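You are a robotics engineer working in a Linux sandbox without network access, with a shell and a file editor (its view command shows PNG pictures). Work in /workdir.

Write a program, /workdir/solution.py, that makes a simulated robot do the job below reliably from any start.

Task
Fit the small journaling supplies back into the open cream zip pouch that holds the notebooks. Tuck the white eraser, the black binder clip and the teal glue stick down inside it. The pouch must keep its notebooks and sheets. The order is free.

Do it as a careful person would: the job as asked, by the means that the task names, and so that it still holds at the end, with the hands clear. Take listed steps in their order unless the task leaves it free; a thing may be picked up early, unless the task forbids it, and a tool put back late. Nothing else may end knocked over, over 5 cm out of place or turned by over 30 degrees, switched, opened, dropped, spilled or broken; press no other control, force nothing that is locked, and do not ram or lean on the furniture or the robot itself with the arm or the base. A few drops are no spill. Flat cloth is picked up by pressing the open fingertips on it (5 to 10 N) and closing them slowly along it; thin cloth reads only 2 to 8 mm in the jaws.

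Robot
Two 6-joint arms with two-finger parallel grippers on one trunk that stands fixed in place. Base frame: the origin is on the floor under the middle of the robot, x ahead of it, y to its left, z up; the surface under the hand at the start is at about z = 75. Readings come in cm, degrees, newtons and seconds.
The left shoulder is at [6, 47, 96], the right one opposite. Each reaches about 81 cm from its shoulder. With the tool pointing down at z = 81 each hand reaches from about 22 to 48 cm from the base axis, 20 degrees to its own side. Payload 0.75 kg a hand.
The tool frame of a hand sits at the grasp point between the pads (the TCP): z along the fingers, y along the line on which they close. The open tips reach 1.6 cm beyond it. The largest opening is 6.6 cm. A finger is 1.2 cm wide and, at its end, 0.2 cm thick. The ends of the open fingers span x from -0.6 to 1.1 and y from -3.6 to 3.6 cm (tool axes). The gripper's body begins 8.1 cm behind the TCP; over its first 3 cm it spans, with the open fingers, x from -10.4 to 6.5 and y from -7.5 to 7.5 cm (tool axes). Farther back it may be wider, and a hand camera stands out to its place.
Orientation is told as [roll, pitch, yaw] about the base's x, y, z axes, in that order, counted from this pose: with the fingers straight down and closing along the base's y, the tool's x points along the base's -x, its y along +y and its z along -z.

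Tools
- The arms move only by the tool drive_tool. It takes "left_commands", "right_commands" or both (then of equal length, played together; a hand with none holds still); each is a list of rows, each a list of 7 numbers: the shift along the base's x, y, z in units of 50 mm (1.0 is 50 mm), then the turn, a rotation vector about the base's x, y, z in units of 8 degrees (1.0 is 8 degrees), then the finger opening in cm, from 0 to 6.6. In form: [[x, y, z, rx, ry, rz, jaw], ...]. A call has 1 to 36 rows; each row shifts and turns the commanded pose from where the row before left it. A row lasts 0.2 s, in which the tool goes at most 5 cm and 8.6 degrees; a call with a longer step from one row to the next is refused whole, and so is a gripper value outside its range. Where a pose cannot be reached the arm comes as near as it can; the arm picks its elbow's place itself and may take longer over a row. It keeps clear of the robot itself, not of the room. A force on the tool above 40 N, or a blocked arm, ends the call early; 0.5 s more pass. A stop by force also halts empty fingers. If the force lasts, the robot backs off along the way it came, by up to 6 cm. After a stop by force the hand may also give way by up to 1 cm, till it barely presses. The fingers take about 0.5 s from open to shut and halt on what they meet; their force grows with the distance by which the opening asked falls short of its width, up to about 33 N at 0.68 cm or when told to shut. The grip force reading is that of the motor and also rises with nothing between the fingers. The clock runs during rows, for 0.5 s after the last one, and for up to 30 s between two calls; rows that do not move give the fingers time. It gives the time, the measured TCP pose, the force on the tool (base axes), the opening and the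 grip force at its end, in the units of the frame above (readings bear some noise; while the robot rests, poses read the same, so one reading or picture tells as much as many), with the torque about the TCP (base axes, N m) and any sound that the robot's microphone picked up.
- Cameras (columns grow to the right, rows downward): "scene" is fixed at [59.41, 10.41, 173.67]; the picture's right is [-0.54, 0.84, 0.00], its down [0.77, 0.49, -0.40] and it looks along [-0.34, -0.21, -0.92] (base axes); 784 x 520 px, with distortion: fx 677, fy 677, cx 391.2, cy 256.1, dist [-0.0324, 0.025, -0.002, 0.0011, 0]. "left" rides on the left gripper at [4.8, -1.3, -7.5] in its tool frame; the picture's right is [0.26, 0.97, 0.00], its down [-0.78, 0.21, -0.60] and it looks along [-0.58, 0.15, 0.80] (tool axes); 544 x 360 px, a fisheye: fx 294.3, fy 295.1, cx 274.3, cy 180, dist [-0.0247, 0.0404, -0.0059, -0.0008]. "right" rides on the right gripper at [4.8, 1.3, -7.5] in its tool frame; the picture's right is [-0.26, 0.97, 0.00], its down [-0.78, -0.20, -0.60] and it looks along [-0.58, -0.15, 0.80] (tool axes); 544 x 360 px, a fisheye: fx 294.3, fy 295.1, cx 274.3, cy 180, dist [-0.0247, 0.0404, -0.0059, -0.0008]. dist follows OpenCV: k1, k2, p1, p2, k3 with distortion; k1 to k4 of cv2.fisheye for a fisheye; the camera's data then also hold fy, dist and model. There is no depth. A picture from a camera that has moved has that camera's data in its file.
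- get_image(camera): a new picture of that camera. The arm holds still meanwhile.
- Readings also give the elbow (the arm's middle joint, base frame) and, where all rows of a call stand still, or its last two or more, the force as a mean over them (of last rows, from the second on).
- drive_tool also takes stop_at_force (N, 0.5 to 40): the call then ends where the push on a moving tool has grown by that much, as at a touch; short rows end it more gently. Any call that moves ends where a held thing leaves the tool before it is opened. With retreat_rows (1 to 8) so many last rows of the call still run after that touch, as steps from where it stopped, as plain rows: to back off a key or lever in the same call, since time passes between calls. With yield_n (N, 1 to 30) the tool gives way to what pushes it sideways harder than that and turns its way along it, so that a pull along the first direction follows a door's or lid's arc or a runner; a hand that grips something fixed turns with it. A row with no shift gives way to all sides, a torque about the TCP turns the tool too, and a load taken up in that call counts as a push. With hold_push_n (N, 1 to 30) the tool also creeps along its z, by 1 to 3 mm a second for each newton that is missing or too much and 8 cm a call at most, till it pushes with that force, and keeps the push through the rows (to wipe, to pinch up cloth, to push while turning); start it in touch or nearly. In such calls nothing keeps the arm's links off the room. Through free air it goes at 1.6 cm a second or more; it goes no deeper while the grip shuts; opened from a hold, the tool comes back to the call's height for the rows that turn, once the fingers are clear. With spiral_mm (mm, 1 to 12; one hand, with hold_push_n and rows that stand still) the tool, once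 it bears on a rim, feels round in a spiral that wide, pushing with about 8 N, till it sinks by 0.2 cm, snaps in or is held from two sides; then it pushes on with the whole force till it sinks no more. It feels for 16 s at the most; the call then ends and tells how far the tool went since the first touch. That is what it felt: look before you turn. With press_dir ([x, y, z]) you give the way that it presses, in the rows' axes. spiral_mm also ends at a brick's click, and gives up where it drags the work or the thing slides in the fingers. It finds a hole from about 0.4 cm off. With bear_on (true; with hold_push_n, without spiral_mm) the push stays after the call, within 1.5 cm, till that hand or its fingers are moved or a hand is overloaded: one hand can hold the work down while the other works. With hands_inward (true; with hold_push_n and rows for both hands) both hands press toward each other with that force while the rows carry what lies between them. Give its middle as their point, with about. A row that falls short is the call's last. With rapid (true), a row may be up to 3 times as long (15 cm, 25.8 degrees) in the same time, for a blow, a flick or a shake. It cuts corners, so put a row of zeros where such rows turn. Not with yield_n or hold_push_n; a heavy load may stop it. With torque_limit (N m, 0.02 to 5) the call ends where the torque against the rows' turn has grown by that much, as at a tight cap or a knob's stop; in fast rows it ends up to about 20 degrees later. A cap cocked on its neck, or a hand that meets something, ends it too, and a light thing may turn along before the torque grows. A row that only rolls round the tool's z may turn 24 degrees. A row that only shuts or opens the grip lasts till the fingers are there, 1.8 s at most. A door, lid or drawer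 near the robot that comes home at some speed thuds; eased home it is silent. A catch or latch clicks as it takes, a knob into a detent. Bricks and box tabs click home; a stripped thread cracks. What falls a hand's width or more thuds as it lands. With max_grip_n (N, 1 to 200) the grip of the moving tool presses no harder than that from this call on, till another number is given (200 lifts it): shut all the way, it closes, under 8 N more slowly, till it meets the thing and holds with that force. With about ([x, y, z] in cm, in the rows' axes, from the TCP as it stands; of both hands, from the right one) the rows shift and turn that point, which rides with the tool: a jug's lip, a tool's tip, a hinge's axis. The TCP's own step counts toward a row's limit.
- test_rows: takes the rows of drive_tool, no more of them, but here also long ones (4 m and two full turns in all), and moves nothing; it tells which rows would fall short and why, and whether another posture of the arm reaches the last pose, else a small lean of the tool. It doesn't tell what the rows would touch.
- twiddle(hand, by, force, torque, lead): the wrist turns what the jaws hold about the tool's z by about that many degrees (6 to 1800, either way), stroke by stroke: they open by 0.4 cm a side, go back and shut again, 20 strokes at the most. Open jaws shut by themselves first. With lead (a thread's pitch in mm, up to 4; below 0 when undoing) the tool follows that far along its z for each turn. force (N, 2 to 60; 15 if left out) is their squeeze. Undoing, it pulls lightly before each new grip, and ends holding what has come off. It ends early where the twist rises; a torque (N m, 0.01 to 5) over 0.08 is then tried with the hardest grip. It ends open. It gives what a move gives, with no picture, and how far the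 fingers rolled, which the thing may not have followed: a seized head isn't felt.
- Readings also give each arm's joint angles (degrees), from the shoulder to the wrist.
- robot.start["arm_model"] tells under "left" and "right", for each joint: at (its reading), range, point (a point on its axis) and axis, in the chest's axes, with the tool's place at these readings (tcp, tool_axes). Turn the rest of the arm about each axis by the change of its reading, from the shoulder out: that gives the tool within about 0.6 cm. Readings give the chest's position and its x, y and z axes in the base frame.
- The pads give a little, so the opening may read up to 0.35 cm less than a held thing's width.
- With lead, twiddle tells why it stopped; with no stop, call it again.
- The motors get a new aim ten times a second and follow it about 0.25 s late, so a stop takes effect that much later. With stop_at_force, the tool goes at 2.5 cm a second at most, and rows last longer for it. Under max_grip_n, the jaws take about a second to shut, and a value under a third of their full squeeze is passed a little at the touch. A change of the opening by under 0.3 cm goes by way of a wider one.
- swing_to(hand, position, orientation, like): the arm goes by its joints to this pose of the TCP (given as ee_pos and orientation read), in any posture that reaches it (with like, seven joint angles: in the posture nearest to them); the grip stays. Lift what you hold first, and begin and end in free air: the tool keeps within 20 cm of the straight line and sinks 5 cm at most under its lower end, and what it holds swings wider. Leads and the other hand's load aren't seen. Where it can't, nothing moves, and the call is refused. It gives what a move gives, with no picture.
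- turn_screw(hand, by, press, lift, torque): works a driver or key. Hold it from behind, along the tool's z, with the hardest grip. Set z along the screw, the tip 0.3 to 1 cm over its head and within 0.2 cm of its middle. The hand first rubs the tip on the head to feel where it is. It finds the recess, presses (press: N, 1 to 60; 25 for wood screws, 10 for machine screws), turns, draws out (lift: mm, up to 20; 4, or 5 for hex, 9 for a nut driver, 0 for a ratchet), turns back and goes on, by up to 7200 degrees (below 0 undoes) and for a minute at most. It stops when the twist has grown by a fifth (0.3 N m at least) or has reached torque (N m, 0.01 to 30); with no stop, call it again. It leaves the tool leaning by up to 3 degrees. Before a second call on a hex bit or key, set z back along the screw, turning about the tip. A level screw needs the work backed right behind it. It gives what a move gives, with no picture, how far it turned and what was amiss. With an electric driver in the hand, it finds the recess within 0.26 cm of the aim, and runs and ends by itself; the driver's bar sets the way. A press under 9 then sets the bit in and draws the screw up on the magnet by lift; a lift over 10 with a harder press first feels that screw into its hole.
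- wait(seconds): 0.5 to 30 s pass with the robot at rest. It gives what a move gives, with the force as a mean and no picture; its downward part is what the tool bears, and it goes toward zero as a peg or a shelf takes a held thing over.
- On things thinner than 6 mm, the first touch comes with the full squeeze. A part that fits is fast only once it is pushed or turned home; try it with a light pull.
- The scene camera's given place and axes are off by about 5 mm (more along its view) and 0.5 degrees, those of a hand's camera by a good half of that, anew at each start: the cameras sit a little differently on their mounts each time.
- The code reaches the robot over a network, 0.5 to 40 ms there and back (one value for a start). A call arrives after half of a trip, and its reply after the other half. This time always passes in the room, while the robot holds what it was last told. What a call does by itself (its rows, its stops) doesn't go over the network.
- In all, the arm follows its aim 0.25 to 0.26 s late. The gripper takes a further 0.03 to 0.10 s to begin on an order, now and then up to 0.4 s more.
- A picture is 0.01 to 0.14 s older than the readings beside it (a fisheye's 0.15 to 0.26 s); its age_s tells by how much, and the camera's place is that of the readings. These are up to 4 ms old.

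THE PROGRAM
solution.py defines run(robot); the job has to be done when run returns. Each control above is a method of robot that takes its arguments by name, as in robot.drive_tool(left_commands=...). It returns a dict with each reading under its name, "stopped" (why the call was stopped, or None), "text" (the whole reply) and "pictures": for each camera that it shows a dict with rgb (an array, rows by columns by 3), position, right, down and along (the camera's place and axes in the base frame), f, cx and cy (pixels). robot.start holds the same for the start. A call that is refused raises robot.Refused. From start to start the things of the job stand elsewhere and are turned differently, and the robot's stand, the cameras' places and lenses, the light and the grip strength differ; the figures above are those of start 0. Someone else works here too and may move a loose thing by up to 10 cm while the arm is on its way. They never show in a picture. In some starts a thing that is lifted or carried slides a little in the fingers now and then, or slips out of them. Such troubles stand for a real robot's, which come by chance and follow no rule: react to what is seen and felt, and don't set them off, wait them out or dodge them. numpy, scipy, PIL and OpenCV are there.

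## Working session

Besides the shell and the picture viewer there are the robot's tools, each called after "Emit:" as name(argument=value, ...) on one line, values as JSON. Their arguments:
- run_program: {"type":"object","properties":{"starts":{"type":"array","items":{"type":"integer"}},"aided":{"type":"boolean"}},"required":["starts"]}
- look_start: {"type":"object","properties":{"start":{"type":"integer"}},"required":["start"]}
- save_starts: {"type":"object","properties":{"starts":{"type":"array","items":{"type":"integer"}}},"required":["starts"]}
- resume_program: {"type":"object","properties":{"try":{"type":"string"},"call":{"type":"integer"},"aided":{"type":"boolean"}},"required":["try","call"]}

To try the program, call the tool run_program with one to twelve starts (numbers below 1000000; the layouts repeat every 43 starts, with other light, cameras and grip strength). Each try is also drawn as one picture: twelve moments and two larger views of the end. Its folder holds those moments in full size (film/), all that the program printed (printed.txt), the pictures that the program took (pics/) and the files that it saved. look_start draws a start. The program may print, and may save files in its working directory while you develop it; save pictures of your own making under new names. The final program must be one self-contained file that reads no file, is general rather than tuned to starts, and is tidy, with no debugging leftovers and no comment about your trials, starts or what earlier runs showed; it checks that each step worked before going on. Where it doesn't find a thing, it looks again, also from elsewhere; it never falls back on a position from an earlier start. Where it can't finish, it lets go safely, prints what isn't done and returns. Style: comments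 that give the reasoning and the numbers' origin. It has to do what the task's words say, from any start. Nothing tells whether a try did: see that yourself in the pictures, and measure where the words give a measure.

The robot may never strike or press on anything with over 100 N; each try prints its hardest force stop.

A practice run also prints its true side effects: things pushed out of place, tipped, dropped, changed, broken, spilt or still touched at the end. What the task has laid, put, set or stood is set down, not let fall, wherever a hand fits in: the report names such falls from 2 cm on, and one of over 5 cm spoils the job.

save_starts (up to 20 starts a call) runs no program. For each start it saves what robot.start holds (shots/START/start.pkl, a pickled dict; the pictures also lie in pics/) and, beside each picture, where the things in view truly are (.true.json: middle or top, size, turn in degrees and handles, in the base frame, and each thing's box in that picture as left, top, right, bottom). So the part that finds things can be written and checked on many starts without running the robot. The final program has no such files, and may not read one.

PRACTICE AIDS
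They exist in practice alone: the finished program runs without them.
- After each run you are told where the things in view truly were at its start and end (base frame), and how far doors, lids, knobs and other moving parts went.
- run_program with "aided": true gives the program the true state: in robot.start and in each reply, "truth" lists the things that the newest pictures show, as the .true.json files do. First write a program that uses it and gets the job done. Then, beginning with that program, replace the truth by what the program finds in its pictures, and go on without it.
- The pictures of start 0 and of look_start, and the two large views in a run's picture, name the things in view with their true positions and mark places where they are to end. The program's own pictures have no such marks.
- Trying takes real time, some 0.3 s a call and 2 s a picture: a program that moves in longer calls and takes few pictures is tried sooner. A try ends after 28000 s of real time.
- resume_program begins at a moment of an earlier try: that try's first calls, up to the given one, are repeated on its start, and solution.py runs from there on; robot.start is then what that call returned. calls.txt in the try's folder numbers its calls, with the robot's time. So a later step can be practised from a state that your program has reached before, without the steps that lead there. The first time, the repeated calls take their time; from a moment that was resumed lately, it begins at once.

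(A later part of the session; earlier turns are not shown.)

```bash
cd /workdir && cat parts/50_job.py
```

```text
# ---------------------------------------------------------------- grasps

class Trouble(Exception):
    """A step did not work; the job tidies up and tries again."""


class Impasse(Trouble):
    """Trouble that another try is unlikely to cure."""


def standing(pose):
    return abs(pose.axes[2, 0]) > 0.7


def same_all_round(supply, pose):
    return supply is GLUE and standing(pose)


def agree(supply, one, other):
    """Whether two cameras tell the same pose, given their errors. The eraser's ends are alike."""
    angle = angle_between(one.axes[:, 0], other.axes[:, 0])
    return np.linalg.norm(one.origin - other.origin) < 4 and (angle < 20 or supply is ERASER and angle > 160)


class Grasp:
    """A way to take a thing: the tool's pose, the opening, and how awkward it is."""

    def __init__(self, pose, opening, cost, back):
        self.pose, self.opening, self.cost = pose, opening, cost
        self.back = back    # from the grasp to where the approach begins


def grasps(supply, pose, for_pouch):
    """The grasps of a thing at this pose.

    The gaps in the pouch are slits, so each thing has to go in end first, hanging below the
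    fingers. One that lies is taken at its near end with the hand tilted by about 40 degrees;
    rolled over and tilted by 50, the hand then holds it upright and its camera looks down.
    Grasps that are not for the pouch only serve to move a thing to a better place."""
    length = supply.size[0]
    if standing(pose):
        headings = range(0, 360, 10) if supply is GLUE else bearing(pose.axes[:, 1]) + np.array([76, 90, 104, 256, 270, 284])
        # Tilted by 58 degrees, the hand reaches farther but hangs 4.3 cm below the pads.
        tilts = [(50, 0)] + ([(58, 3)] * (supply is GLUE) if for_pouch else [(20, 2), (0, 2)])
        for heading, (tilt, cost) in product(headings, tilts):
            # 1 cm below the top the pads lie on the cap's straight side, and stay above the rim later.
            tcp = pose.origin + (length / 2 - 1.0) * UP + 0.05 * level(heading)
            yield Grasp(Pose(tcp, hand_axes(heading, tilt, tilt > 45)), OPEN, cost, 6 * UP)
        return
    width = supply.extent(pose.axes, level(pose.heading + 90))
    if for_pouch:    # the glue stick by its cap, past the rounded end; the clip by its spine, so the thin handles lead
        end = length / 2 - (0.6 if supply is CLIP else 1.25)    # any nearer the end, a long thing works its way out
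        holds = [(0, -end)] + [(180, end)] * (supply is ERASER)
        tilts, leans, skews = ((38, 0), (32, 3)), [0], (0, -14, 14)
    else:
        holds = list(product((0, 180), [-1.8] if supply is CLIP else [0, -1.8, 1.8]))
        tilts, leans = ((15, 0), (0, 1), (30, 1), (-15, 3)), (0, -12, 12)
        skews = (0, -14, 14) + (-30, 30) * (supply is not CLIP)    # the jaws turn it square as they shut
    for (flip, along), (tilt, cost), skew, lean, spare in product(holds, tilts, skews, leans, (3.8, 2.0)):
        heading, opening = pose.heading + flip + skew, min(OPEN, width + spare)
        axes = turn(level(heading) * lean) @ hand_axes(heading, tilt)
        tcp = pose.place([along, 0, 0]) - axes @ [0.35, 0, 1.0]    # the middle of the pads' last 1.2 cm
        tips = grid_points([-0.2, 1.0], [-opening / 2, opening / 2], [1.6]) @ axes.T
        yield Grasp(Pose(at_height(tcp, TABLE + 0.1 - tips[:, 2].min()), axes), opening,
                    cost + abs(skew) / (2 if for_pouch else 4) + abs(lean) + 3 * (3.8 - spare) + abs(along) * (not for_pouch),
                    5 * UP - level(heading) * max(tilt, 0) / 12)    # so that the camera keeps the thing in view


class Load:
    """A thing in the jaws; its pose is in tool axes."""

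    def __init__(self, supply, pose):
        self.supply, self.pose = supply, pose
        self.corners = pose.place(supply.corners)
        self.down = pose.axes[:, 0] * np.sign(pose.axes[:, 0] @ pose.origin)
        self.foot = pose.origin + self.down * supply.size[0] / 2
        # How the hand has to tilt, and to lean sideways, for the thing to hang upright.
        self.tilt, self.lean = bearing([self.down[2], -self.down[0]]), np.degrees(np.arcsin(self.down[1]))


# ---------------------------------------------------------------- the job

POUCH_QUALITY = 0.3    # the least that its rim gets in a clear view
WELL_IN = 32    # the table's edge can lie as far out as x = 21, with a gap to the floor behind it
# Where to look from above when the scene camera gives no lead: each look takes in 25 by 30 cm.
SURVEY = [np.array([x, y, TABLE + 1]) for x, y in product((30, 48), (0, -22, 22, -40, 40))]

# Where the foot of each thing enters the mouth, and where it then goes down, in the pouch's frame.
# The notebooks fill the middle. The glue stick fits the gap between their near ends (x = -7.2)
# and the beak; on the way it passes over a tab that stands 0.6 cm proud. The flat things fit
# between the notebooks (y = -2.3) and the loose sheets along the right wall, which give way
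# when the foot pushes them from inside. A foot higher than -0.3 would pass over the rim.
ROUTES = {GLUE: np.array([(-5.2, 0.2, -0.6), (-8.25, 0.2, -1.05)]),
          ERASER: np.array([(2.2, -0.3, -1.2), (2.2, -3.3, -1.6)]),
          CLIP: np.array([(-1.2, -0.3, -1.4), (-1.2, -2.8, -1.6)])}
HOP = 0.45    # the flat things cross the notebooks this far above them
HOVER = np.array([-4.5, 0.2, 1.3])    # with the foot here, a third of the rim shows past the fingers
# Once in its gap, a thing goes back toward the books by this much. The wall under the beak slopes
# inward, and the glue stick would drag it down; a wall that the clip presses on flings it over.
SNUG = {GLUE: 0.6, ERASER: 0, CLIP: 0.4}
# The fingertips' way from over the yellow notebook to the right wall, 0.6 cm above the books.
STROKE = [(-1.8, 0.4, 1.0), (-1.8, 0.4, -1.05), (-1.8, -2.8, -1.05), (-1.8, -2.8, -1.6)]
FINGERTIP = np.array([-0.2, 0, 1.6])    # its lower edge, in tool axes


class Job:
    def __init__(self, robot):
        self.robot = robot
        self.arms = [Arm(robot, "left"), Arm(robot, "right")]
        self.pouch, self.pouch_missing = None, False
        self.left_out = list(ROUTES)
        self.on_table = {}    # supply: the pose at which it was last seen
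        self.failed_grasps, self.moved = [], []
        self.hangings = {}    # kept, since they take long to work out
        self.scene = None
        self.random = np.random.default_rng(0)

    # ------------------------------------------------------------ finding

    def look_at_scene(self):
        for arm in self.arms:
            if not arm.load:
                arm.park()
        self.scene = Picture(self.robot.get_image(camera="scene")["pictures"]["scene"])

    def look_down(self, spot):
        """A picture of this spot from as close as a hand can safely get.

        It looks aslant by some 25 degrees, since the lamp is mirrored in what lies right below,
        and each time from another side, in case something was in the way."""
        choices = []
        free = [arm for arm in self.arms if not arm.load]
        for arm, swivel, (tilt, camera_up) in product(free, range(-90, 91, 30), ((0, False), (50, True))):
            axes = hand_axes(bearing(spot - arm.shoulder) + swivel, tilt, camera_up)
            pose = Pose(UP * (CLEAR_HEIGHT - arm.lowest(Pose(np.zeros(3), axes))), axes)
            camera = pose @ arm.mount
            ray = camera.axes @ [0, -0.25, 1]    # the fingers hide the picture's lower half
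            ray *= (spot[2] - camera.origin[2]) / ray[2]
            pose = pose.shifted(spot - camera.origin - ray)
            if arm.ease(pose) > 0 and pose.origin[0] > 15:
                effort = np.abs(arm.inverse(pose) - arm.q).max() / 60 + abs(swivel) / 60 - min(arm.ease(pose), 15) / 5
                choices.append((effort + self.random.uniform(0, 2), arm, pose))
        if choices:
            _, arm, pose = min(choices, key=lambda choice: choice[0])
            arm.jaw = OPEN
            self.travel(arm, pose)
            return arm.look()

    def find_pouch(self):
        pictures = chain([self.scene], (self.look_down(at_height(spot + 10 * AHEAD, RIM)) for spot in SURVEY[5:]))
        for picture in filter(None, pictures):
            found = search(picture, POUCH_SHAPE, POUCH_REST, 2, 3000)
            if self.pouch:    # once its mouth is bent, it may match as well the wrong way round
                found = [seen for seen in found if abs(wrap(seen.pose.heading - self.pouch.heading)) < 110]
                found.append(refit(picture, POUCH_SHAPE, self.pouch, 0.5, 0.1, 0.1, 2))
            seen = max(found, key=lambda seen: seen.quality)
            self.pouch_missing = seen.quality < POUCH_QUALITY
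            if not self.pouch_missing:
                self.pouch = Pose.upright(at_height(seen.pose.origin, RIM), seen.pose.heading)
                return
        raise Impasse("the pouch is not to be seen")

    def candidates(self, picture, supply, expected=()):
        """Sightings of a supply, the best first, set level on the table. Not in or on the pouch.

        Next to glare or to the robot's grey plate a thing has no relief; where it is expected it needs none."""
        found = []
        for rank, rest in enumerate(supply.rests):
            for seen in search(picture, supply.shape, rest, 2 if rank else 5):
                ray = seen.pose.origin - picture.camera.origin
                spot = picture.camera.origin + ray * (rest.origin[2] - picture.camera.origin[2]) / ray[2]
                spin = 0 if same_all_round(supply, rest) else (seen.pose @ rest.inverse()).heading
                seen.pose = Pose.upright(at_height(spot, 0), spin) @ rest
                seen.quality -= 0.08 * (supply is ERASER and rank == 1)    # flat or on edge, it looks much the same
                if any(agree(supply, pose, seen.pose) for pose in expected):
                    seen.relief = max(seen.relief, 0.4)
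                sight = np.linspace(spot, spot + ray * (BOOKS - spot[2]) / ray[2], 8)
                if (min(block.distance(spot) for block in [PLATFORM, *pouch_blocks(self.pouch)]) > 0.5
                        and pouch_blocks(self.pouch)[0].distance(sight) > -0.3
                        and min(np.linalg.norm(spot - arm.shoulder) for arm in self.arms) < 76):
                    found.append(seen)
        return sorted(filter(supply.likely, found), key=lambda seen: -seen.quality - seen.relief / 2)

    def glare(self):
        """Where the lamp's reflection blinds the scene camera."""
        ground = grid_points(np.arange(20, 60), np.arange(-35, 35), [TABLE]).reshape(40, 70, 3)
        brightness = cv2.blur(sample(self.scene.rgb, self.scene.pixels(ground)).min(-1), (7, 7))
        return ground.reshape(-1, 3)[brightness.argmax()]

    def locate(self, supply, only_near=None):
        """The supply's pose on the table, or None. only_near is a place in the pouch's frame.

        Leads come from the scene camera; only a hand's close look is believed."""
        self.look_at_scene()
        self.find_pouch()
        from_scene = self.candidates(self.scene, supply)
        sure = [seen.pose for seen in from_scene[:1] if supply.certain(seen)]
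        leads = [pose.origin for pose in sure]
        if only_near:
            leads.append(self.pouch.place(only_near))
        else:
            leads += [pose.origin for other, pose in self.on_table.items() if other is supply]
            leads += [self.glare(), *(seen.pose.origin for seen in from_scene[:3]), *SURVEY]
        visited = []
        while leads and len(visited) < 18:
            spot = leads.pop(0)
            if sum(np.linalg.norm((spot - other)[:2]) < 5 for other in visited) > 1:
                continue
            visited.append(spot)
            picture = self.look_down(spot)
            for seen in self.candidates(picture, supply, sure)[:1] if picture else []:
                agrees = any(agree(supply, pose, seen.pose) for pose in sure)
                if (agrees or supply.certain(seen)) and np.linalg.norm((seen.pose.origin - spot)[:2]) < 10:
                    self.on_table = {other: self.sharpened(other, near.pose) for other in self.left_out if other is not supply
                                     for near in self.candidates(picture, other)[:1] if other.certain(near)}
                    return self.sharpened(supply, seen.pose)
                leads.insert(0, seen.pose.origin)
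        return None

    def sharpened(self, supply, pose):
        """A hand's camera places a thing up to 3 cm off; the scene camera, if it shows it, half that."""
        seen = fit(self.scene, supply.shape, pose, np.diag([1.4, 1.4, 0.1]), [3 * UP])
        return Pose(at_height(seen.pose.origin, pose.origin[2]), pose.axes) if supply.certain(seen) else pose

    # ------------------------------------------------------------ planning

    def clearance(self, points):
        things = [Block(pose, -supply.size / 2, supply.size / 2) for supply, pose in self.on_table.items()]
        return min(block.distance(points) for block in [PLATFORM, *pouch_blocks(self.pouch), *things])

    def comfort(self, arm, grasp):
        """How much room the joints and the hand have all along the approach; None if too little."""
        start = grasp.pose.shifted(grasp.back)
        ease = min(arm.ease(grasp.pose), arm.ease(start), arm.ease(arm.raised(start)) + 6)
        if ease < 3:
            return None
        outline = np.vstack([HAND_BODY, finger_points(grasp.opening)])
        swept = np.vstack([grasp.pose.shifted(shift).place(outline) for shift in (0, grasp.back / 2, grasp.back, 4 * UP)])
        room = self.clearance(swept)
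        cramped = max(0, 1.6 - PLATFORM.distance(swept))    # within about 1 cm of its own plate the robot goes no farther
        # From one side the window's glare may hide a thing that shows well from another.
        failures = sum(alike(failed, grasp.pose, 3, 25) for failed in self.failed_grasps)
        return min(ease, 15) + 8 * min(room, 2.5) - 20 * cramped - grasp.cost - 13 * failures if room > 0.6 else None

    def hanging(self, arm, load):
        """(merit up to 0, tool axes) for holding the load over the pouch; None where the arm cannot.

        The round thing has to hang upright but may face any way, best aslant, where the fingers
        leave most of the mouth in view. The flat ones have to face the wall but may slant along
        it, which brings the wrist up to 6 cm nearer. That matters: with the elbow under 30 degrees,
        friction alone reads as a force stop, and the wrist's error grows well before that."""
        entry, spot = ROUTES[load.supply]
        best_heading, swivels, slants, strictness = ((55, range(-40, 45, 10), [0], 0.1) if load.supply is GLUE
                                                     else (88, (0, -8, 8, -16), (0, 6, 12, 18), 0.4))
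        inward = self.pouch.axes[:, 1] * np.sign(self.pouch.local(arm.shoulder)[0])
        choices = []
< truncated lines 260-342 >
...ck))
        planned = pose.origin
        # Once it is found, little is asked: close up, the hand shades it; bare table gets under 0.1.
        for share, doubt, least in ((0.4, 1.5, 0.75 * supply.quality), (0, 0.5, 0.22), (0, 0.3, 0.22)):
            picture, doubts = arm.look(), (doubt, doubt, 1 + doubt, 1 + 4 * doubt, 6000)
            seen = refit(picture, supply.shape, pose, *doubts)
            # With the wrist 8 degrees off, a thing shows 5 cm from its place.
            if seen.quality < least or np.linalg.norm(seen.pose.origin - planned) > 6.5:
                raise Trouble("it is no longer where it was")
            if supply is CLIP and share and grip.axes[0, 2] > 0.4:    # from behind, its handles show plainly
                if refit(picture, supply.shape, seen.pose @ CLIP_REVERSED, *doubts).quality > seen.quality - 0.05:
                    raise Trouble("it may lie the other way round")
            pose = seen.pose
            goal = (pose @ grip).shifted(share * grasp.back)
            if arm.miss(goal) > 0.3 and not arm.line(goal, step=1.0 if share else 0.4):
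                raise Trouble("the fingers met something")
        if not standing(pose):    # the camera's mount may be 0.5 cm off, half the eraser's height
            arm.bob(-0.8, give=0.3)
        arm.set_jaws(0)
        held = arm.pose.inverse() @ pose
        # The jaws draw it to their middle and turn it square to the pads.
        square = np.argmax(np.abs(held.axes[1]))
        twist = np.cross(held.axes[:, square] * np.sign(held.axes[1, square]), LEFT) if supply is not GLUE else held.axes[1, 0] * np.cross(LEFT, held.axes[:, 0])
        held = Pose(held.origin * [1, 0, 1], turn(np.degrees(twist)) @ held.axes)
        width = supply.size[1 if supply is GLUE else square]
        if not width - 0.65 < arm.gap < width + 0.25:    # the pads give by up to 0.35 cm
            raise Trouble("the grip is not sound")
        arm.load, arm.source = Load(supply, held), arm.pose
        self.failed_grasps.pop()
        self.lift(arm)

    def lift(self, arm):
        """Off the table and, if there is room, in from its edge before the hand goes any higher."""
        outline = arm.pose.place(np.vstack([HAND_BODY, finger_points(arm.gap), arm.load.corners])) + 3 * UP
        shift = 0 * AHEAD
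        while (arm.pose.place(arm.load.pose.origin) + shift)[0] < WELL_IN:
            if self.clearance(outline + shift + AHEAD) < 0.6 or arm.ease(arm.pose.shifted(shift + AHEAD + 3 * UP)) < 0:
                break
            shift += AHEAD
        arm.line(arm.pose.shifted(1.5 * UP), arm.pose.shifted(3 * UP + shift), step=1)
        self.check_grip(arm)

    def let_go(self, arm):
        """Open just enough to free the thing, and draw back along the fingers."""
        arm.load = None
        arm.set_jaws(min(OPEN, arm.gap + 0.9))
        back = -arm.pose.axes[:, 2]
        arm.line(arm.pose.shifted(2 * back + UP), arm.pose.shifted(3 * back + 5 * UP), step=1)
        arm.jaw = OPEN

    def set_down(self, arm, goal):
        self.travel(arm, goal.shifted(2 * UP))
        arm.line(goal.shifted(-2 * UP), step=0.5, give=0.6)
        self.let_go(arm)

    def fetch(self, supply):
        """The arm that now holds the supply ready for the pouch, or None if it only moved it."""
        if not (pose := self.locate(supply)):
            raise Impasse("it is not to be seen")
        direct = self.plans(supply, pose, True)
        good_enough = 12 - 10 * self.moved.count(supply)    # of 35 for the most comfortable grasp
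        move = None if direct and direct[0][0] > good_enough else self.plan_move(supply, pose)
        if move:
            arm, grasp, there = move
            self.take(supply, pose, arm, grasp)
            self.set_down(arm, there)
            self.moved.append(supply)
            return None
        if not direct:
            raise Impasse("no hand can get at it")
        _, arm, grasp = direct[0]
        self.take(supply, pose, arm, grasp)
        return arm

    def check_load(self, arm, picture):
        """It may have slid or turned in the jaws: see where it is now.

        It shows nearly end on, so a fit from one start may lose its far end behind the near one.
        Of the glossy clip too little shows to tell a turn; between the flat pads it hardly turns."""
        self.check_grip(arm)
        load, supply, axes, picture = arm.load, arm.load.supply, arm.pose.axes.T, picture.unmasked()
        swings = [(0, 0)] if supply is CLIP else product(range(-10, 11, 5), range(-8, 9, 4) if supply is GLUE else [0])
        guesses = [Pose(np.zeros(3), turn(LEFT * tilt + np.cross(load.down, LEFT) * lean)) @ load.pose for tilt, lean in swings]
        doubts = axes * [[0.4], [0.2], [0.4]], axes * {GLUE: [[2], [3], [2]], ERASER: [[1], [3], [1]], CLIP: 1}[supply]

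        def merit(seen):
            # The round cap alone matches nearly as well as the whole stick, so a turn has to be earned.
            turned = angle_between((arm.pose @ load.pose).axes[:, 0], seen.pose.axes[:, 0])
            return (seen.quality - 0.7 * supply.quality) * seen.length - 0.06 * turned * (supply is GLUE)

        seen = max((fit(picture, supply.held_shape, arm.pose @ guess, *doubts, 2000) for guess in guesses), key=merit)
        if seen.quality > 0.75 * supply.quality:
            arm.load = Load(supply, arm.pose.inverse() @ seen.pose)

    def better_view(self, arm, picture, pouch):
        """The hand's pose, a little shifted, from which the most of the rim shows."""
        room = cv2.distanceTransform(np.pad(np.uint8(picture.free[1:-1, 1:-1]), 1), cv2.DIST_L2, 3)
        shifts = grid_points(range(-6, 7), range(-6, 7), (0, 2))
        pixels = picture.pixels(pouch.place([*RIM_LEFT, *RIM_RIGHT]) - shifts[:, None])
        merits = np.minimum(sample(room, pixels) / 10, 1).mean(1) - 0.015 * np.linalg.norm(shifts, axis=1)
        poses = (arm.pose.shifted(shift) for shift in shifts[np.argsort(-merits)])
        return next((pose for pose in poses if arm.ease(pose) > 0), arm.pose)

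    def reckon(self, arm, seen):
        """The pouch's pose in this arm's own reckoning, which is some degrees and centimetres off.

        The seen tilt, and most of the turn, is the wrist's error. It is undone about the load's
        foot, whose place in the pouch's frame the picture tells truly."""
        foot = arm.pose.place(arm.load.foot)
        heading = self.pouch.heading + 0.3 * wrap(seen.pose.heading - self.pouch.heading)
        return Pose.upright(foot - turn(UP * heading) @ seen.pose.local(foot), heading)

    def sight_pouch(self, arm):
        """Bring the load over the mouth. Gives the tool's axes for the way in, and the pouch's pose."""
        for attempt in range(4):
            if not (hanging := self.hanging(arm, arm.load)):
                raise Impasse("the pouch is out of this arm's reach")
            axes = hanging[1]
            self.travel(arm, self.lookout(arm.load, axes))
            picture = arm.look()
            seen = refit(picture, POUCH_SHAPE, self.pouch, 1.3, 0.8, 2.5, 2.5, 8000)
            if seen.in_view < 0.9:
                arm.line(self.better_view(arm, picture, seen.pose), step=2)
                seen = refit(arm.look(), POUCH_SHAPE, seen.pose, 0.6, 0.6, 2, 2, 8000)
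            if seen.quality > POUCH_QUALITY and seen.in_view > 0.6:
                # The arm's error changes by a centimetre on the way there, so look once more.
                hover = Pose(self.reckon(arm, seen).place(HOVER) - axes @ arm.load.foot, axes)
                arm.line(hover.shifted(2 * UP), hover, step=1.5)
                picture = arm.look()
                assumed = arm.load.down
                self.check_load(arm, picture)
                if angle_between(arm.load.down, assumed) > 7 and attempt == 0:
                    continue
                seen = fit(picture, POUCH_SHAPE, seen.pose, 0.7 * np.eye(3), np.diag([1.5, 1.5, 2]), 8000)
                # Quality is marked down where under 30 % shows; a flat load hides the sharpest part.
                if seen.quality > POUCH_QUALITY * np.clip(seen.in_view / 0.3, 0.5, 1) * (1.1 if arm.load.supply is GLUE else 0.7):
                    return axes, self.reckon(arm, seen)
            self.look_at_scene()
            self.find_pouch()
        raise Trouble("the pouch does not show clearly")

    def tuck(self, arm):
        """Lead the load's foot into the mouth, across the tops of the books, and down beside them."""
        supply = arm.load.supply
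        entry, spot = ROUTES[supply]
        onward = level(bearing(spot - entry))
        axes, pouch = self.sight_pouch(arm)

        def foot_at(place):
            return Pose(pouch.place(place) - axes @ arm.load.foot, axes)

        def foot():
            return pouch.local(arm.pose.place(arm.load.foot))

        arm.creep(foot_at(at_height(entry, 0.7)))
        # The picture tells the height only to about 1 cm, so the foot feels for the books; in free air
        # a sticking shoulder lags by up to 0.9 cm. What the picture got wrong lies along the line of sight.
        touched = not arm.bob(entry[2] - HOP - 2.8 - foot()[2], give=0.85)
        error = foot()[2] - (entry[2] - HOP)
        if not touched or abs(error) > 1.9:
            raise Trouble("the notebooks are not where they seemed")
        sight = axes @ (arm.load.foot - arm.mount.origin)
        pouch = pouch.shifted(sight * error / sight[2])
        arm.bob(HOP)
        for _ in range(5):
            self.check_grip(arm)
            arm.creep(foot_at(spot))
            if arm.bob(min(spot[2], -1.2) - 1.6 - foot()[2], give=0.5):
                break
            spot = at_height(spot + 0.4 * onward, min(foot()[2] + HOP, -0.8))
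            arm.bob(HOP)
        else:
            arm.creep(foot_at(at_height(entry, -0.6)))
            raise Trouble("it finds no gap")
        hang = (axes @ arm.load.foot)[2]
        if supply is GLUE:
            for attempt in range(3):
                back = spot - SNUG[GLUE] * (1 + attempt / 2) * onward
                arm.line(foot_at(at_height(back, min(-3.6, foot()[2]))), step=0.7)
                arm.line(foot_at(at_height(back, 0.5 - 0.3 * attempt + hang)), step=0.6, give=1.1)
                if foot()[2] > -5:    # less than half in, it would fall over
                    raise Trouble("it meets something in the gap")
                if self.sinks(arm):
                    break
                arm.set_jaws(0)
        else:
            arm.line(foot_at(at_height(spot - SNUG[supply] * onward, -0.5 + hang)), step=0.4, give=0.9)
            # The clip's thick body may stay wedged at the rim, and would turn aside if the jaws felt for it.
            if supply is CLIP or not self.sinks(arm):
                self.poke(arm)
        self.let_go(arm)
        for _ in range(2 * (supply is CLIP)):
            if self.clip_on_books():
                self.stroke(arm, [Pose(pouch.place(place) - axes @ FINGERTIP, axes) for place in STROKE])
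            else:
                break

    def sinks(self, arm):
        """Open the jaws, and feel whether the load has slid down out of them."""
        width = arm.gap
        arm.set_jaws(width + 0.9)
        arm.set_jaws(max(0, width - 0.9))
        return arm.gap < max(0.6, width - 0.5)

    def poke(self, arm):
        """Push a thing that the rim has caught on down, with the fingertips on its top."""
        arm.set_jaws(arm.gap + 0.9)
        arm.bob(3)
        arm.set_jaws(0.8)
        arm.bob(-3, give=0.8)

    def clip_on_books(self):
        """Whether the clip's black body has fallen over the pale top of the notebook beside the yellow one."""
        self.look_at_scene()
        self.find_pouch()
        mouth = grid_points(np.arange(-5.5, 3, 0.2), np.arange(-30, 20) / 10, [BOOKS - RIM]).reshape(-1, 50, 3)
        colours = sample(self.scene.layer(0.8)[0], self.scene.pixels(self.pouch.place(mouth)))
        yellow = cv2.blur(colours @ YELLOW, (11, 21))[:, 15:].argmax(1) + 15
        brightness = colours[np.arange(len(mouth)), yellow - 13].mean(1)
        return np.ptp(np.percentile(brightness, [20, 80])) > 0.38    # shadows make up to 0.24, the clip 0.5 or more

    def stroke(self, arm, poses):
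        """Sweep the clip off the books with the closed fingertips, so that it drops into its gap."""
        above, start, end, pressed = poses
        arm.jaw = 1.2
        self.travel(arm, above)
        arm.creep(above)
        if not arm.bob((start.origin - arm.pose.origin)[2], give=0.6):
            arm.bob(HOP)
        arm.creep(end)
        arm.bob((pressed.origin - arm.pose.origin)[2], give=0.8)
        arm.bob(4)

    def confirm(self, supply):
        """The glue stick's cap has to show in the beak. The flat things sink out of sight,
        so they count as in when they do not show on the table, nor beside their way in."""
        if supply is GLUE:
            self.look_at_scene()
            self.find_pouch()
            beak = grid_points(np.arange(-9.5, -6.5, 0.2), np.arange(-1, 1.5, 0.2), [0])
            if (sample(self.scene.layer(0.8)[0], self.scene.pixels(self.pouch.place(beak))[None]) @ TEAL > 0.5).mean() < 0.03:
                raise Trouble("its cap does not show in the pouch")
        elif self.locate(supply, only_near=(ROUTES[supply][0, 0], -8, TABLE + 1 - RIM)):
            raise Trouble("it went down outside the pouch")

    def recover(self):
        for arm in self.arms:
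            if not arm.load and arm.jaw < OPEN:
                arm.set_jaws(min(OPEN, max(arm.jaw, arm.gap + 1.5)))
            arm.rise()

    def stow(self, supply):
        """Try up to six times; then put back whatever is still held."""
        hopeless = 0
        for _ in range(6):
            try:
                arm = next((arm for arm in self.arms if arm.load), None) or self.fetch(supply)
                if arm:
                    self.tuck(arm)
                    self.confirm(supply)
                    self.left_out.remove(supply)
                    return
            except (Trouble, self.robot.Refused) as trouble:
                print(f"{supply.name}: {trouble}")
                self.recover()
                hopeless += isinstance(trouble, Impasse)
                if hopeless == 2:
                    break
        for arm, _ in product(self.arms, range(3)):
            if arm.load:
                with suppress(Trouble, self.robot.Refused):
                    self.set_down(arm, arm.source)


def run(robot):
    job = Job(robot)
    # The glue stick goes first: once the others have pushed the notebooks about, its gap squeezes it out.
    # What fails gets a second round, when the others are out of its way.
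    for supply in [GLUE, ERASER, CLIP] * 2:
        if supply in job.left_out and not job.pouch_missing:
            job.stow(supply)
    job.look_at_scene()
    names = ", ".join(supply.name for supply in job.left_out)
    print(f"Not in the pouch: {names}." if names else "All three are in the pouch.")
```

```bash
cd /workdir && cat parts/20_arm.py && cat dev/tucklog.sh && cat dev/drives.py
```

```text
# ---------------------------------------------------------------- the arms

OPEN = 6.6
CLEAR_HEIGHT = RIM + 3    # a hand may truly be 2 cm lower than read
# The hand's body in tool axes is a cross: the finger rail, a big bracket toward -x, the camera
# toward +x, and the wrist behind them. Extents from the robot's data sheet and the scene picture.
HAND_BODY = np.vstack([
    grid_points([-3.5, 0, 3], np.linspace(-7.5, 7.5, 9), [-8.1, -11]),
    grid_points([-10.4, -8, -6], [-2.6, 0, 2.6], [-8.6, -12]),
    grid_points([4, 6.4], [-2.4, 0, 2.4], [-7.2, -9]),
    grid_points([-3.5, 0, 3.5], [-3.5, 0, 3.5], [-15, -20])])


def finger_points(gap):
    """Outline of the two fingers, which thicken from 0.2 cm at the tip to 4 cm at the rail."""
    return np.array([(x, side * y, 1.6 - 9.7 * t) for t in np.linspace(0, 1, 8) for side in (-1, 1)
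                     for y in (gap / 2, gap / 2 + 0.2 + 4 * t) for x in (-0.6 - t, 1.1 + t)])


def finger_solids(gap):
    """What hides the camera's view: each finger's wedge, and the round cover at its root."""
    wedge = [(x, y, z) for z, xs, ys in ((1.7, (-0.2, 1.0), (0, 0.3)), (-4.5, (-1.3, 1.9), (0, 3.2))) for x in xs for y in ys]
    cover = [(0.4 + 2.1 * np.cos(a), y, -5.2 + 2.1 * np.sin(a)) for a in np.arange(12) * np.pi / 6 for y in (0.3, 4.2)]
    return [(np.array(part) + [0, gap / 2, 0]) * [1, side, 1] for part in (wedge, cover) for side in (-1, 1)]


class Arm:
    """One arm: closed-form kinematics, and moves that make up for its soft, sticking joints."""

    JOINTS = [0, 1, 3, 4, 5, 6]    # of the seven readings, the third is no real joint
    # Folded over the robot's own plate: out of the scene camera's view and of the other arm's way.
    PARKED = np.array([100.0, -32, 118, 0, 94, 0])

    def __init__(self, robot, name):
        self.robot, self.name = robot, name
        self.side = 1 if name == "left" else -1
        model = robot.start["arm_model"][name]
        _, shoulder, _, elbow, _, wrist, _ = np.array(model["point"])
        self.shoulder = shoulder + robot.start["chest position"]
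        self.upper, self.fore = np.linalg.norm(elbow - shoulder), np.linalg.norm(wrist - elbow)
        self.hand = np.linalg.norm(model["tcp"] - wrist)
        outward = level(-self.side * model["at"][0])
        self.crank = bearing([(elbow - shoulder)[2], (elbow - shoulder) @ outward]) - model["at"][1]
        self.limits = np.array(model["range"])[self.JOINTS].T
        self.jaw = OPEN
        self.read(robot.start)
        self.commanded, self.lead = self.pose, np.zeros(6)
        self.mount = self.pose.inverse() @ Picture(robot.start["pictures"][name]).camera
        self.load = self.source = None    # what it holds, and the pose at which it took it

    def look(self):
        parts = finger_solids(self.gap) + ([self.load.corners] if self.load else [])
        return Picture(self.robot.get_image(camera=self.name)["pictures"][self.name], map(self.pose.place, parts))

    def lowest(self, pose):
        """Height of the lowest point of the hand, and of what it holds, at this pose."""
        return pose.place(np.vstack([HAND_BODY, finger_points(self.jaw), *([self.load.corners] if self.load else [])]))[:, 2].min()

    def raised(self, pose):
        return pose.shifted(UP * max(0, CLEAR_HEIGHT - self.lowest(pose)))

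    def forward(self, q):
        base = turn(-UP * self.side * q[0])
        fore = base @ turn(LEFT * (q[1] + q[2]))
        axes = fore @ turn(-UP * self.side * q[3]) @ turn(LEFT * q[4]) @ turn(-UP * self.side * q[5])
        upper = base @ turn(LEFT * (q[1] + self.crank))
        return Pose(self.shoulder + self.upper * upper[:, 2] + self.fore * fore[:, 2] + self.hand * axes[:, 2], axes)

    def inverse(self, pose):
        """Joint angles with the elbow up and the wrist bent forward; an arm too short stretches."""
        wrist = pose.origin - self.hand * pose.axes[:, 2] - self.shoulder
        cosine = (wrist @ wrist - self.upper ** 2 - self.fore ** 2) / (2 * self.upper * self.fore)
        bend = np.arccos(np.clip(cosine, -1, 1))
        upper = (bearing([wrist[2], np.hypot(*wrist[:2])])
                 - bearing([self.upper + self.fore * np.cos(bend), self.fore * np.sin(bend)]))
        fore = upper + np.degrees(bend)
        rest = (turn(UP * bearing(wrist)) @ turn(LEFT * fore)).T @ pose.axes
        return np.array([-self.side * bearing(wrist), upper - self.crank, fore - upper + self.crank,
                         -self.side * bearing(rest[:, 2]), np.degrees(np.arccos(np.clip(rest[2, 2], -1, 1))),
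                         -self.side * bearing([-rest[2, 0], rest[2, 1]])])

    def ease(self, pose):
        """Degrees left before a joint limit, a straight elbow or a straight wrist; below 0 out of reach."""
        q = self.inverse(pose)
        return min((q - self.limits[0]).min() - 3, (self.limits[1] - q).min() - 3, q[2] - self.crank - 12, q[4] - 10)

    def read(self, reply):
        self.reply = reply
        axes = Rotation.from_euler("xyz", reply[self.name + "_orientation"], degrees=True).as_matrix()
        self.pose = Pose(reply[self.name + "_ee_pos"], axes @ FINGERS_DOWN)
        self.q = self.inverse(self.pose)
        self.gap = reply[self.name + "_finger_gap"]

    def play(self, pose):
        """How far each joint trails its command while it moves: friction, more with a long lever."""
        lever = (np.hypot(*(pose.origin - self.shoulder)[:2]) - 50) / 20
        return np.array([0.17, 1.15 + 0.18 * lever, 0.32, 0.2, 0.28, 0.24])

    def aim(self, q, lead):
        """The pose to command for these angles. The elbow follows a fifth of the shoulder's lead by itself."""
        return self.forward(q + lead - [0, 0, 0.2 * lead[1], 0, 0, 0])

    def rows_to(self, pose):
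        """Rows of drive_tool (5 cm, 8 degrees a unit) that take the command on to this pose."""
        shift, spin = pose.origin - self.commanded.origin, turn_between(self.commanded.axes, pose.axes)
        count = int(max(1, np.ceil(np.linalg.norm(shift) / 4.9), np.ceil(np.linalg.norm(spin) / 8.4)))
        self.commanded = pose
        return [[*map(float, shift / 5 / count), *map(float, spin / 8 / count), float(self.jaw)]] * count

    def drive(self, rows, **options):
        for first in range(0, len(rows), 36):
            self.read(self.robot.drive_tool(**{self.name + "_commands": rows[first:first + 36]}, **options))
            if self.reply["stopped"]:    # a stop resets the command to where the tool is
                self.commanded, self.lead = self.pose, np.zeros(6)
                return False
        return True

    def follow(self, path, give=None):
        """Go through these joint angles, each joint commanded ahead by its play. False if stopped.

        With give, it feels its way down: the force reading is mostly friction, but the soft arm
        falls behind by 1 cm for about 6.5 N. It stops, and eases off, once that lag has grown by give."""
        model = self.aim(self.q, self.lead)
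        # What the command holds beyond the play is the sag under gravity: keep it.
        sag, twist = self.commanded.origin - model.origin, model.axes.T @ self.commanded.axes
        start, last, lead, run, rows, lags, arrived = self.q, self.q, self.lead, np.zeros(6), [], [], True
        for q in [*path, path[-1]]:
            step, last = q - last, q
            run = np.where(run * step >= 0, run + step, step)
            lead = np.where(np.abs(run) > 0.12, np.sign(run) * self.play(self.forward(q)), lead)
            ahead = self.aim(q, lead)
            rows += self.rows_to(Pose(ahead.origin + sag, ahead.axes @ twist))
            if give:
                if not self.drive(rows):
                    return False
                lags.append(self.pose.origin[2] - self.forward(q).origin[2])
                rows, arrived = [], lags[-1] < min(0.25, np.median(lags)) + give
                if not arrived:
                    rows = self.rows_to(self.commanded.shifted(UP * lags[-1]))
                    break
        if not self.drive(rows):
            return False
        play = self.play(self.pose)
        self.lead = np.where(np.abs(self.q - start) > 0.25, np.sign(lead) * play,
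                             np.clip(lead + last - self.q, -play, play))
        return arrived

    def line(self, *goals, step=3.0, give=None):
        """Straight lines through the goals, step cm in each row of 0.2 s."""
        path, here = [], self.pose
        for goal in goals:
            shift, spin = goal.origin - here.origin, turn_between(here.axes, goal.axes)
            count = int(max(1, np.ceil(np.linalg.norm(shift) / step), np.ceil(np.linalg.norm(spin) / 7)))
            path += [self.inverse(Pose(here.origin + shift * k / count, turn(spin * k / count) @ here.axes))
                     for k in range(1, count + 1)]
            here = goal
        return self.follow(path, give)

    def miss(self, goal):
        return np.linalg.norm(self.pose.origin - goal.origin)

    def creep(self, goal):
        """A line in legs of 1 cm, each set out afresh from the reading, so that errors do not add up."""
        start = self.pose.origin
        for share in np.linspace(0, 1, int(self.miss(goal)) + 2)[1:]:
            leg = Pose(start + (goal.origin - start) * share, goal.axes)
            if not self.line(leg, step=0.4):    # in a stretched arm, friction alone can read as 40 N
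                self.line(leg, step=0.25)

    def bob(self, rise, give=None):
        """Up or down by the shoulder alone. With the other joints at rest the lag is steady to
        0.1 cm, so a light touch shows, and nothing scrapes sideways on what is touched."""
        lever = np.hypot(*(self.pose.origin - self.shoulder)[:2])
        heights = np.linspace(0, rise, int(abs(rise) / 0.2) + 2)[1:]
        return self.follow([self.q - [0, np.degrees(height / lever), 0, 0, 0, 0] for height in heights], give)

    def joint_path(self, goal):
        """Even steps in joint space, each short enough for one row."""
        probe = [self.forward(q) for q in np.linspace(self.q, goal, 13)]
        rows = np.cumsum([0] + [max(np.linalg.norm(b.origin - a.origin) / 4.2,
                                    np.linalg.norm(turn_between(a.axes, b.axes)) / 7.6, 1e-3)
                                for a, b in zip(probe, probe[1:])])
        shares = np.interp(np.linspace(0, rows[-1], int(rows[-1]) + 2)[1:], rows, np.linspace(0, 1, 13))
        return [self.q + (goal - self.q) * share for share in shares]

    def rise(self):
        if self.lowest(self.pose) < CLEAR_HEIGHT - 1:
            self.line(self.raised(self.pose), step=2)

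    def swing(self, goal):
        """Up, then through joint space to these angles, the way arched to keep the hand high."""
        self.rise()
        path = self.joint_path(goal)
        for index, q in enumerate(path[:-1]):
            pose = self.forward(q)
            # Raised by the shoulder joint alone, which cannot run into a limit of the wrist.
            lack = max(0, CLEAR_HEIGHT - self.lowest(pose)) / np.hypot(*(pose.origin - self.shoulder)[:2])
            path[index] = q - np.array([0, np.degrees(lack), 0, 0, 0, 0])
        return self.follow(path)

    def park(self):
        if np.abs(self.q - self.PARKED).max() > 5:
            self.swing(self.PARKED)

    def set_jaws(self, opening):
        """A stop by force halts the fingers too, so the order is given again."""
        self.jaw = opening
        return any(self.drive(self.rows_to(self.commanded)) for _ in range(3))

# tucklog.sh RUN ITEM(gl|er|bi)
awk -v it="$2" '/^==/{on=(substr($2,1,2)==it)} on&&(/sight_pouch|^tuck|believed|sink|END|!!|STOP|check_load/)' /workdir/runs/$1/log.txt | sed -E 's/believed centre\[[^]]*\] //; s/ +/ /g; s/\[ /[/g; s/ (gr|ye)-?[0-9.]+//g' | awk '/sink/{printf "%s>", ($2=="True"?"FREE":"hit"); next} {print}' | cut -c1-150
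exec(open('/workdir/dev/lib.py').read())
run=Run(sys.argv[1]); a,b=int(sys.argv[2]),int(sys.argv[3])
np.set_printoptions(suppress=True,linewidth=200)
for r in run.R:
    if r['kind']=='drive' and a<=r['n']<=b: print(r['n'],'/'.join(r['who'][:3]),r['rows'],'cmd',r['cmd'].round(2),'pos-cmd',(r['pos']-r['cmd']).round(2),'F',r['force'],r['gap'],r['stop'] or '')
    if r['kind']=='pic' and a<=int(r['pic'][:3])<=b: print(r['pic'],{k[:8]:(v['centre'],v.get('tilt')) for k,v in r['truth'].items() if k in SH})
```

```bash
cd /workdir && sed -n 258,345p parts/50_job.py
```

```text
        choices = []
        for swivel, slant, steeper in product(swivels, slants, (0, 5)):
            heading = self.pouch.heading - arm.side * (best_heading + swivel)
            axes = (turn(inward * slant) @ turn(level(heading) * load.lean)
                    @ hand_axes(heading, np.clip(load.tilt, 42, 60) + steeper, True))
            poses = [Pose(self.pouch.place(place) - axes @ load.foot, axes)
                     for place in (HOVER + 2 * UP, at_height(entry, 1), at_height(spot, -6.5))]
            ease = min(map(arm.ease, [*poses, self.lookout(load, axes)]))
            elbow = min(arm.inverse(pose)[2] for pose in poses)
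            if ease > 1 and elbow > 35:
                choices.append((min(ease - 12, 0) + min(elbow - 52, 0) / 2 - abs(swivel) * strictness - slant / 4 - steeper, axes))
        return max(choices, key=lambda choice: choice[0], default=None)

    def lookout(self, load, axes):
        """Short of the pouch by so much that its whole mouth shows above the fingers."""
        short = level(bearing(axes[:, 2])) * (10 if load.supply is GLUE else 8)
        return Pose(self.pouch.place([-1.5, 0, CLEAR_HEIGHT - RIM]) - short - axes @ load.foot, axes)

    def plans(self, supply, pose, for_pouch, plain=False):
        """(comfort, arm, grasp), the best first."""
        found = []
        for arm, grasp in product(self.arms, grasps(supply, pose, for_pouch)):
            if plain and grasp.cost > 3:
                continue
            load = Load(supply, grasp.pose.inverse() @ pose)
            key = self.pouch, arm, supply, round(load.tilt / 3)
            if for_pouch and key not in self.hangings:
                self.hangings[key] = self.hanging(arm, load)
            hanging = self.hangings[key] if for_pouch else [0]
            if hanging and (comfort := self.comfort(arm, grasp)) is not None:
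                found.append((comfort + hanging[0], arm, grasp))
        return sorted(found, key=lambda plan: -plan[0])

    def free_spots(self, near):
        """Bare table in front of the robot, where the scene picture shows no sharp edge; nearest first."""
        disc = grid_points(np.arange(-4.5, 5, 0.3), np.arange(-4.5, 5, 0.3), [0]).reshape(32, 32, 3)
        sharpness = np.linalg.norm(self.scene.layer(1.5)[1][..., :2], axis=-1)
        spots = [at_height(near, TABLE), *grid_points(range(27, 44, 4), range(-24, 25, 6), [TABLE])]
        costs = [np.linalg.norm((spot - near)[:2]) / 4 + 150 * (sample(sharpness, self.scene.pixels(spot + disc)) > 0.6).mean()
                 * (np.linalg.norm((spot - near)[:2]) > 3) for spot in spots]
        return [spots[index] for index in np.argsort(costs) if self.clearance(spots[index] + 0.5 * UP) > 6.5]

    def plan_move(self, supply, pose):
        """A grasp, and a pose to set the thing down at from which it can be taken for the pouch."""
        moves = self.plans(supply, pose, False)
        moves = [plan for arm in self.arms for flip in (True, False)
                 for plan in [plan for plan in moves if plan[1] is arm and (plan[2].pose.axes[:, 1] @ pose.axes[:, 1] > 0) == flip][:2]]
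        best = None
        for rank, spot in enumerate(self.free_spots(pose.origin)):
            for spin in range(0, 360, 360 if same_all_round(supply, pose) else 30):
                target = Pose(at_height(spot, pose.origin[2]), turn(UP * spin) @ pose.axes)
                for comfort, arm, grasp in moves:
                    there = target @ pose.inverse() @ grasp.pose
                    after = self.comfort(arm, Grasp(there, grasp.opening, 0, 4 * UP))
                    if after is not None and (plans := self.plans(supply, target, True, plain=True)):
                        merit = comfort + after + 2 * plans[0][0] - rank / 2 - max(0, WELL_IN - spot[0])
                        if not best or merit > best[0]:
                            best = merit, arm, grasp, there
            if best and rank > 8:
                break
        return best[1:] if best else None

    # ------------------------------------------------------------ handling

    def travel(self, arm, goal):
        for other in self.arms:
            if other is not arm:
                other.park()
        arrived = any(arm.swing(arm.inverse(arm.raised(goal))) for _ in range(3)) and arm.line(goal, step=2)
        self.check_grip(arm)
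        if not arrived:
            raise Trouble("the arm was stopped on its way")

    def check_grip(self, arm):
        if arm.load and arm.gap < 0.6:
            arm.load = None
            raise Trouble("it slipped out of the fingers")

    def take(self, supply, pose, arm, grasp):
        """Close in under the hand's camera, which errs just as the fingers do, and grip."""
        grip = pose.inverse() @ grasp.pose
        self.failed_grasps.append(grasp.pose)    # until the jaws hold it
        arm.jaw = grasp.opening
        self.travel(arm, grasp.pose.shifted(grasp.back))
        planned = pose.origin
        # Once it is found, little is asked: close up, the hand shades it; bare table gets under 0.1.
        for share, doubt, least in ((0.4, 1.5, 0.75 * supply.quality), (0, 0.5, 0.22), (0, 0.3, 0.22)):
            picture, doubts = arm.look(), (doubt, doubt, 1 + doubt, 1 + 4 * doubt, 6000)
```

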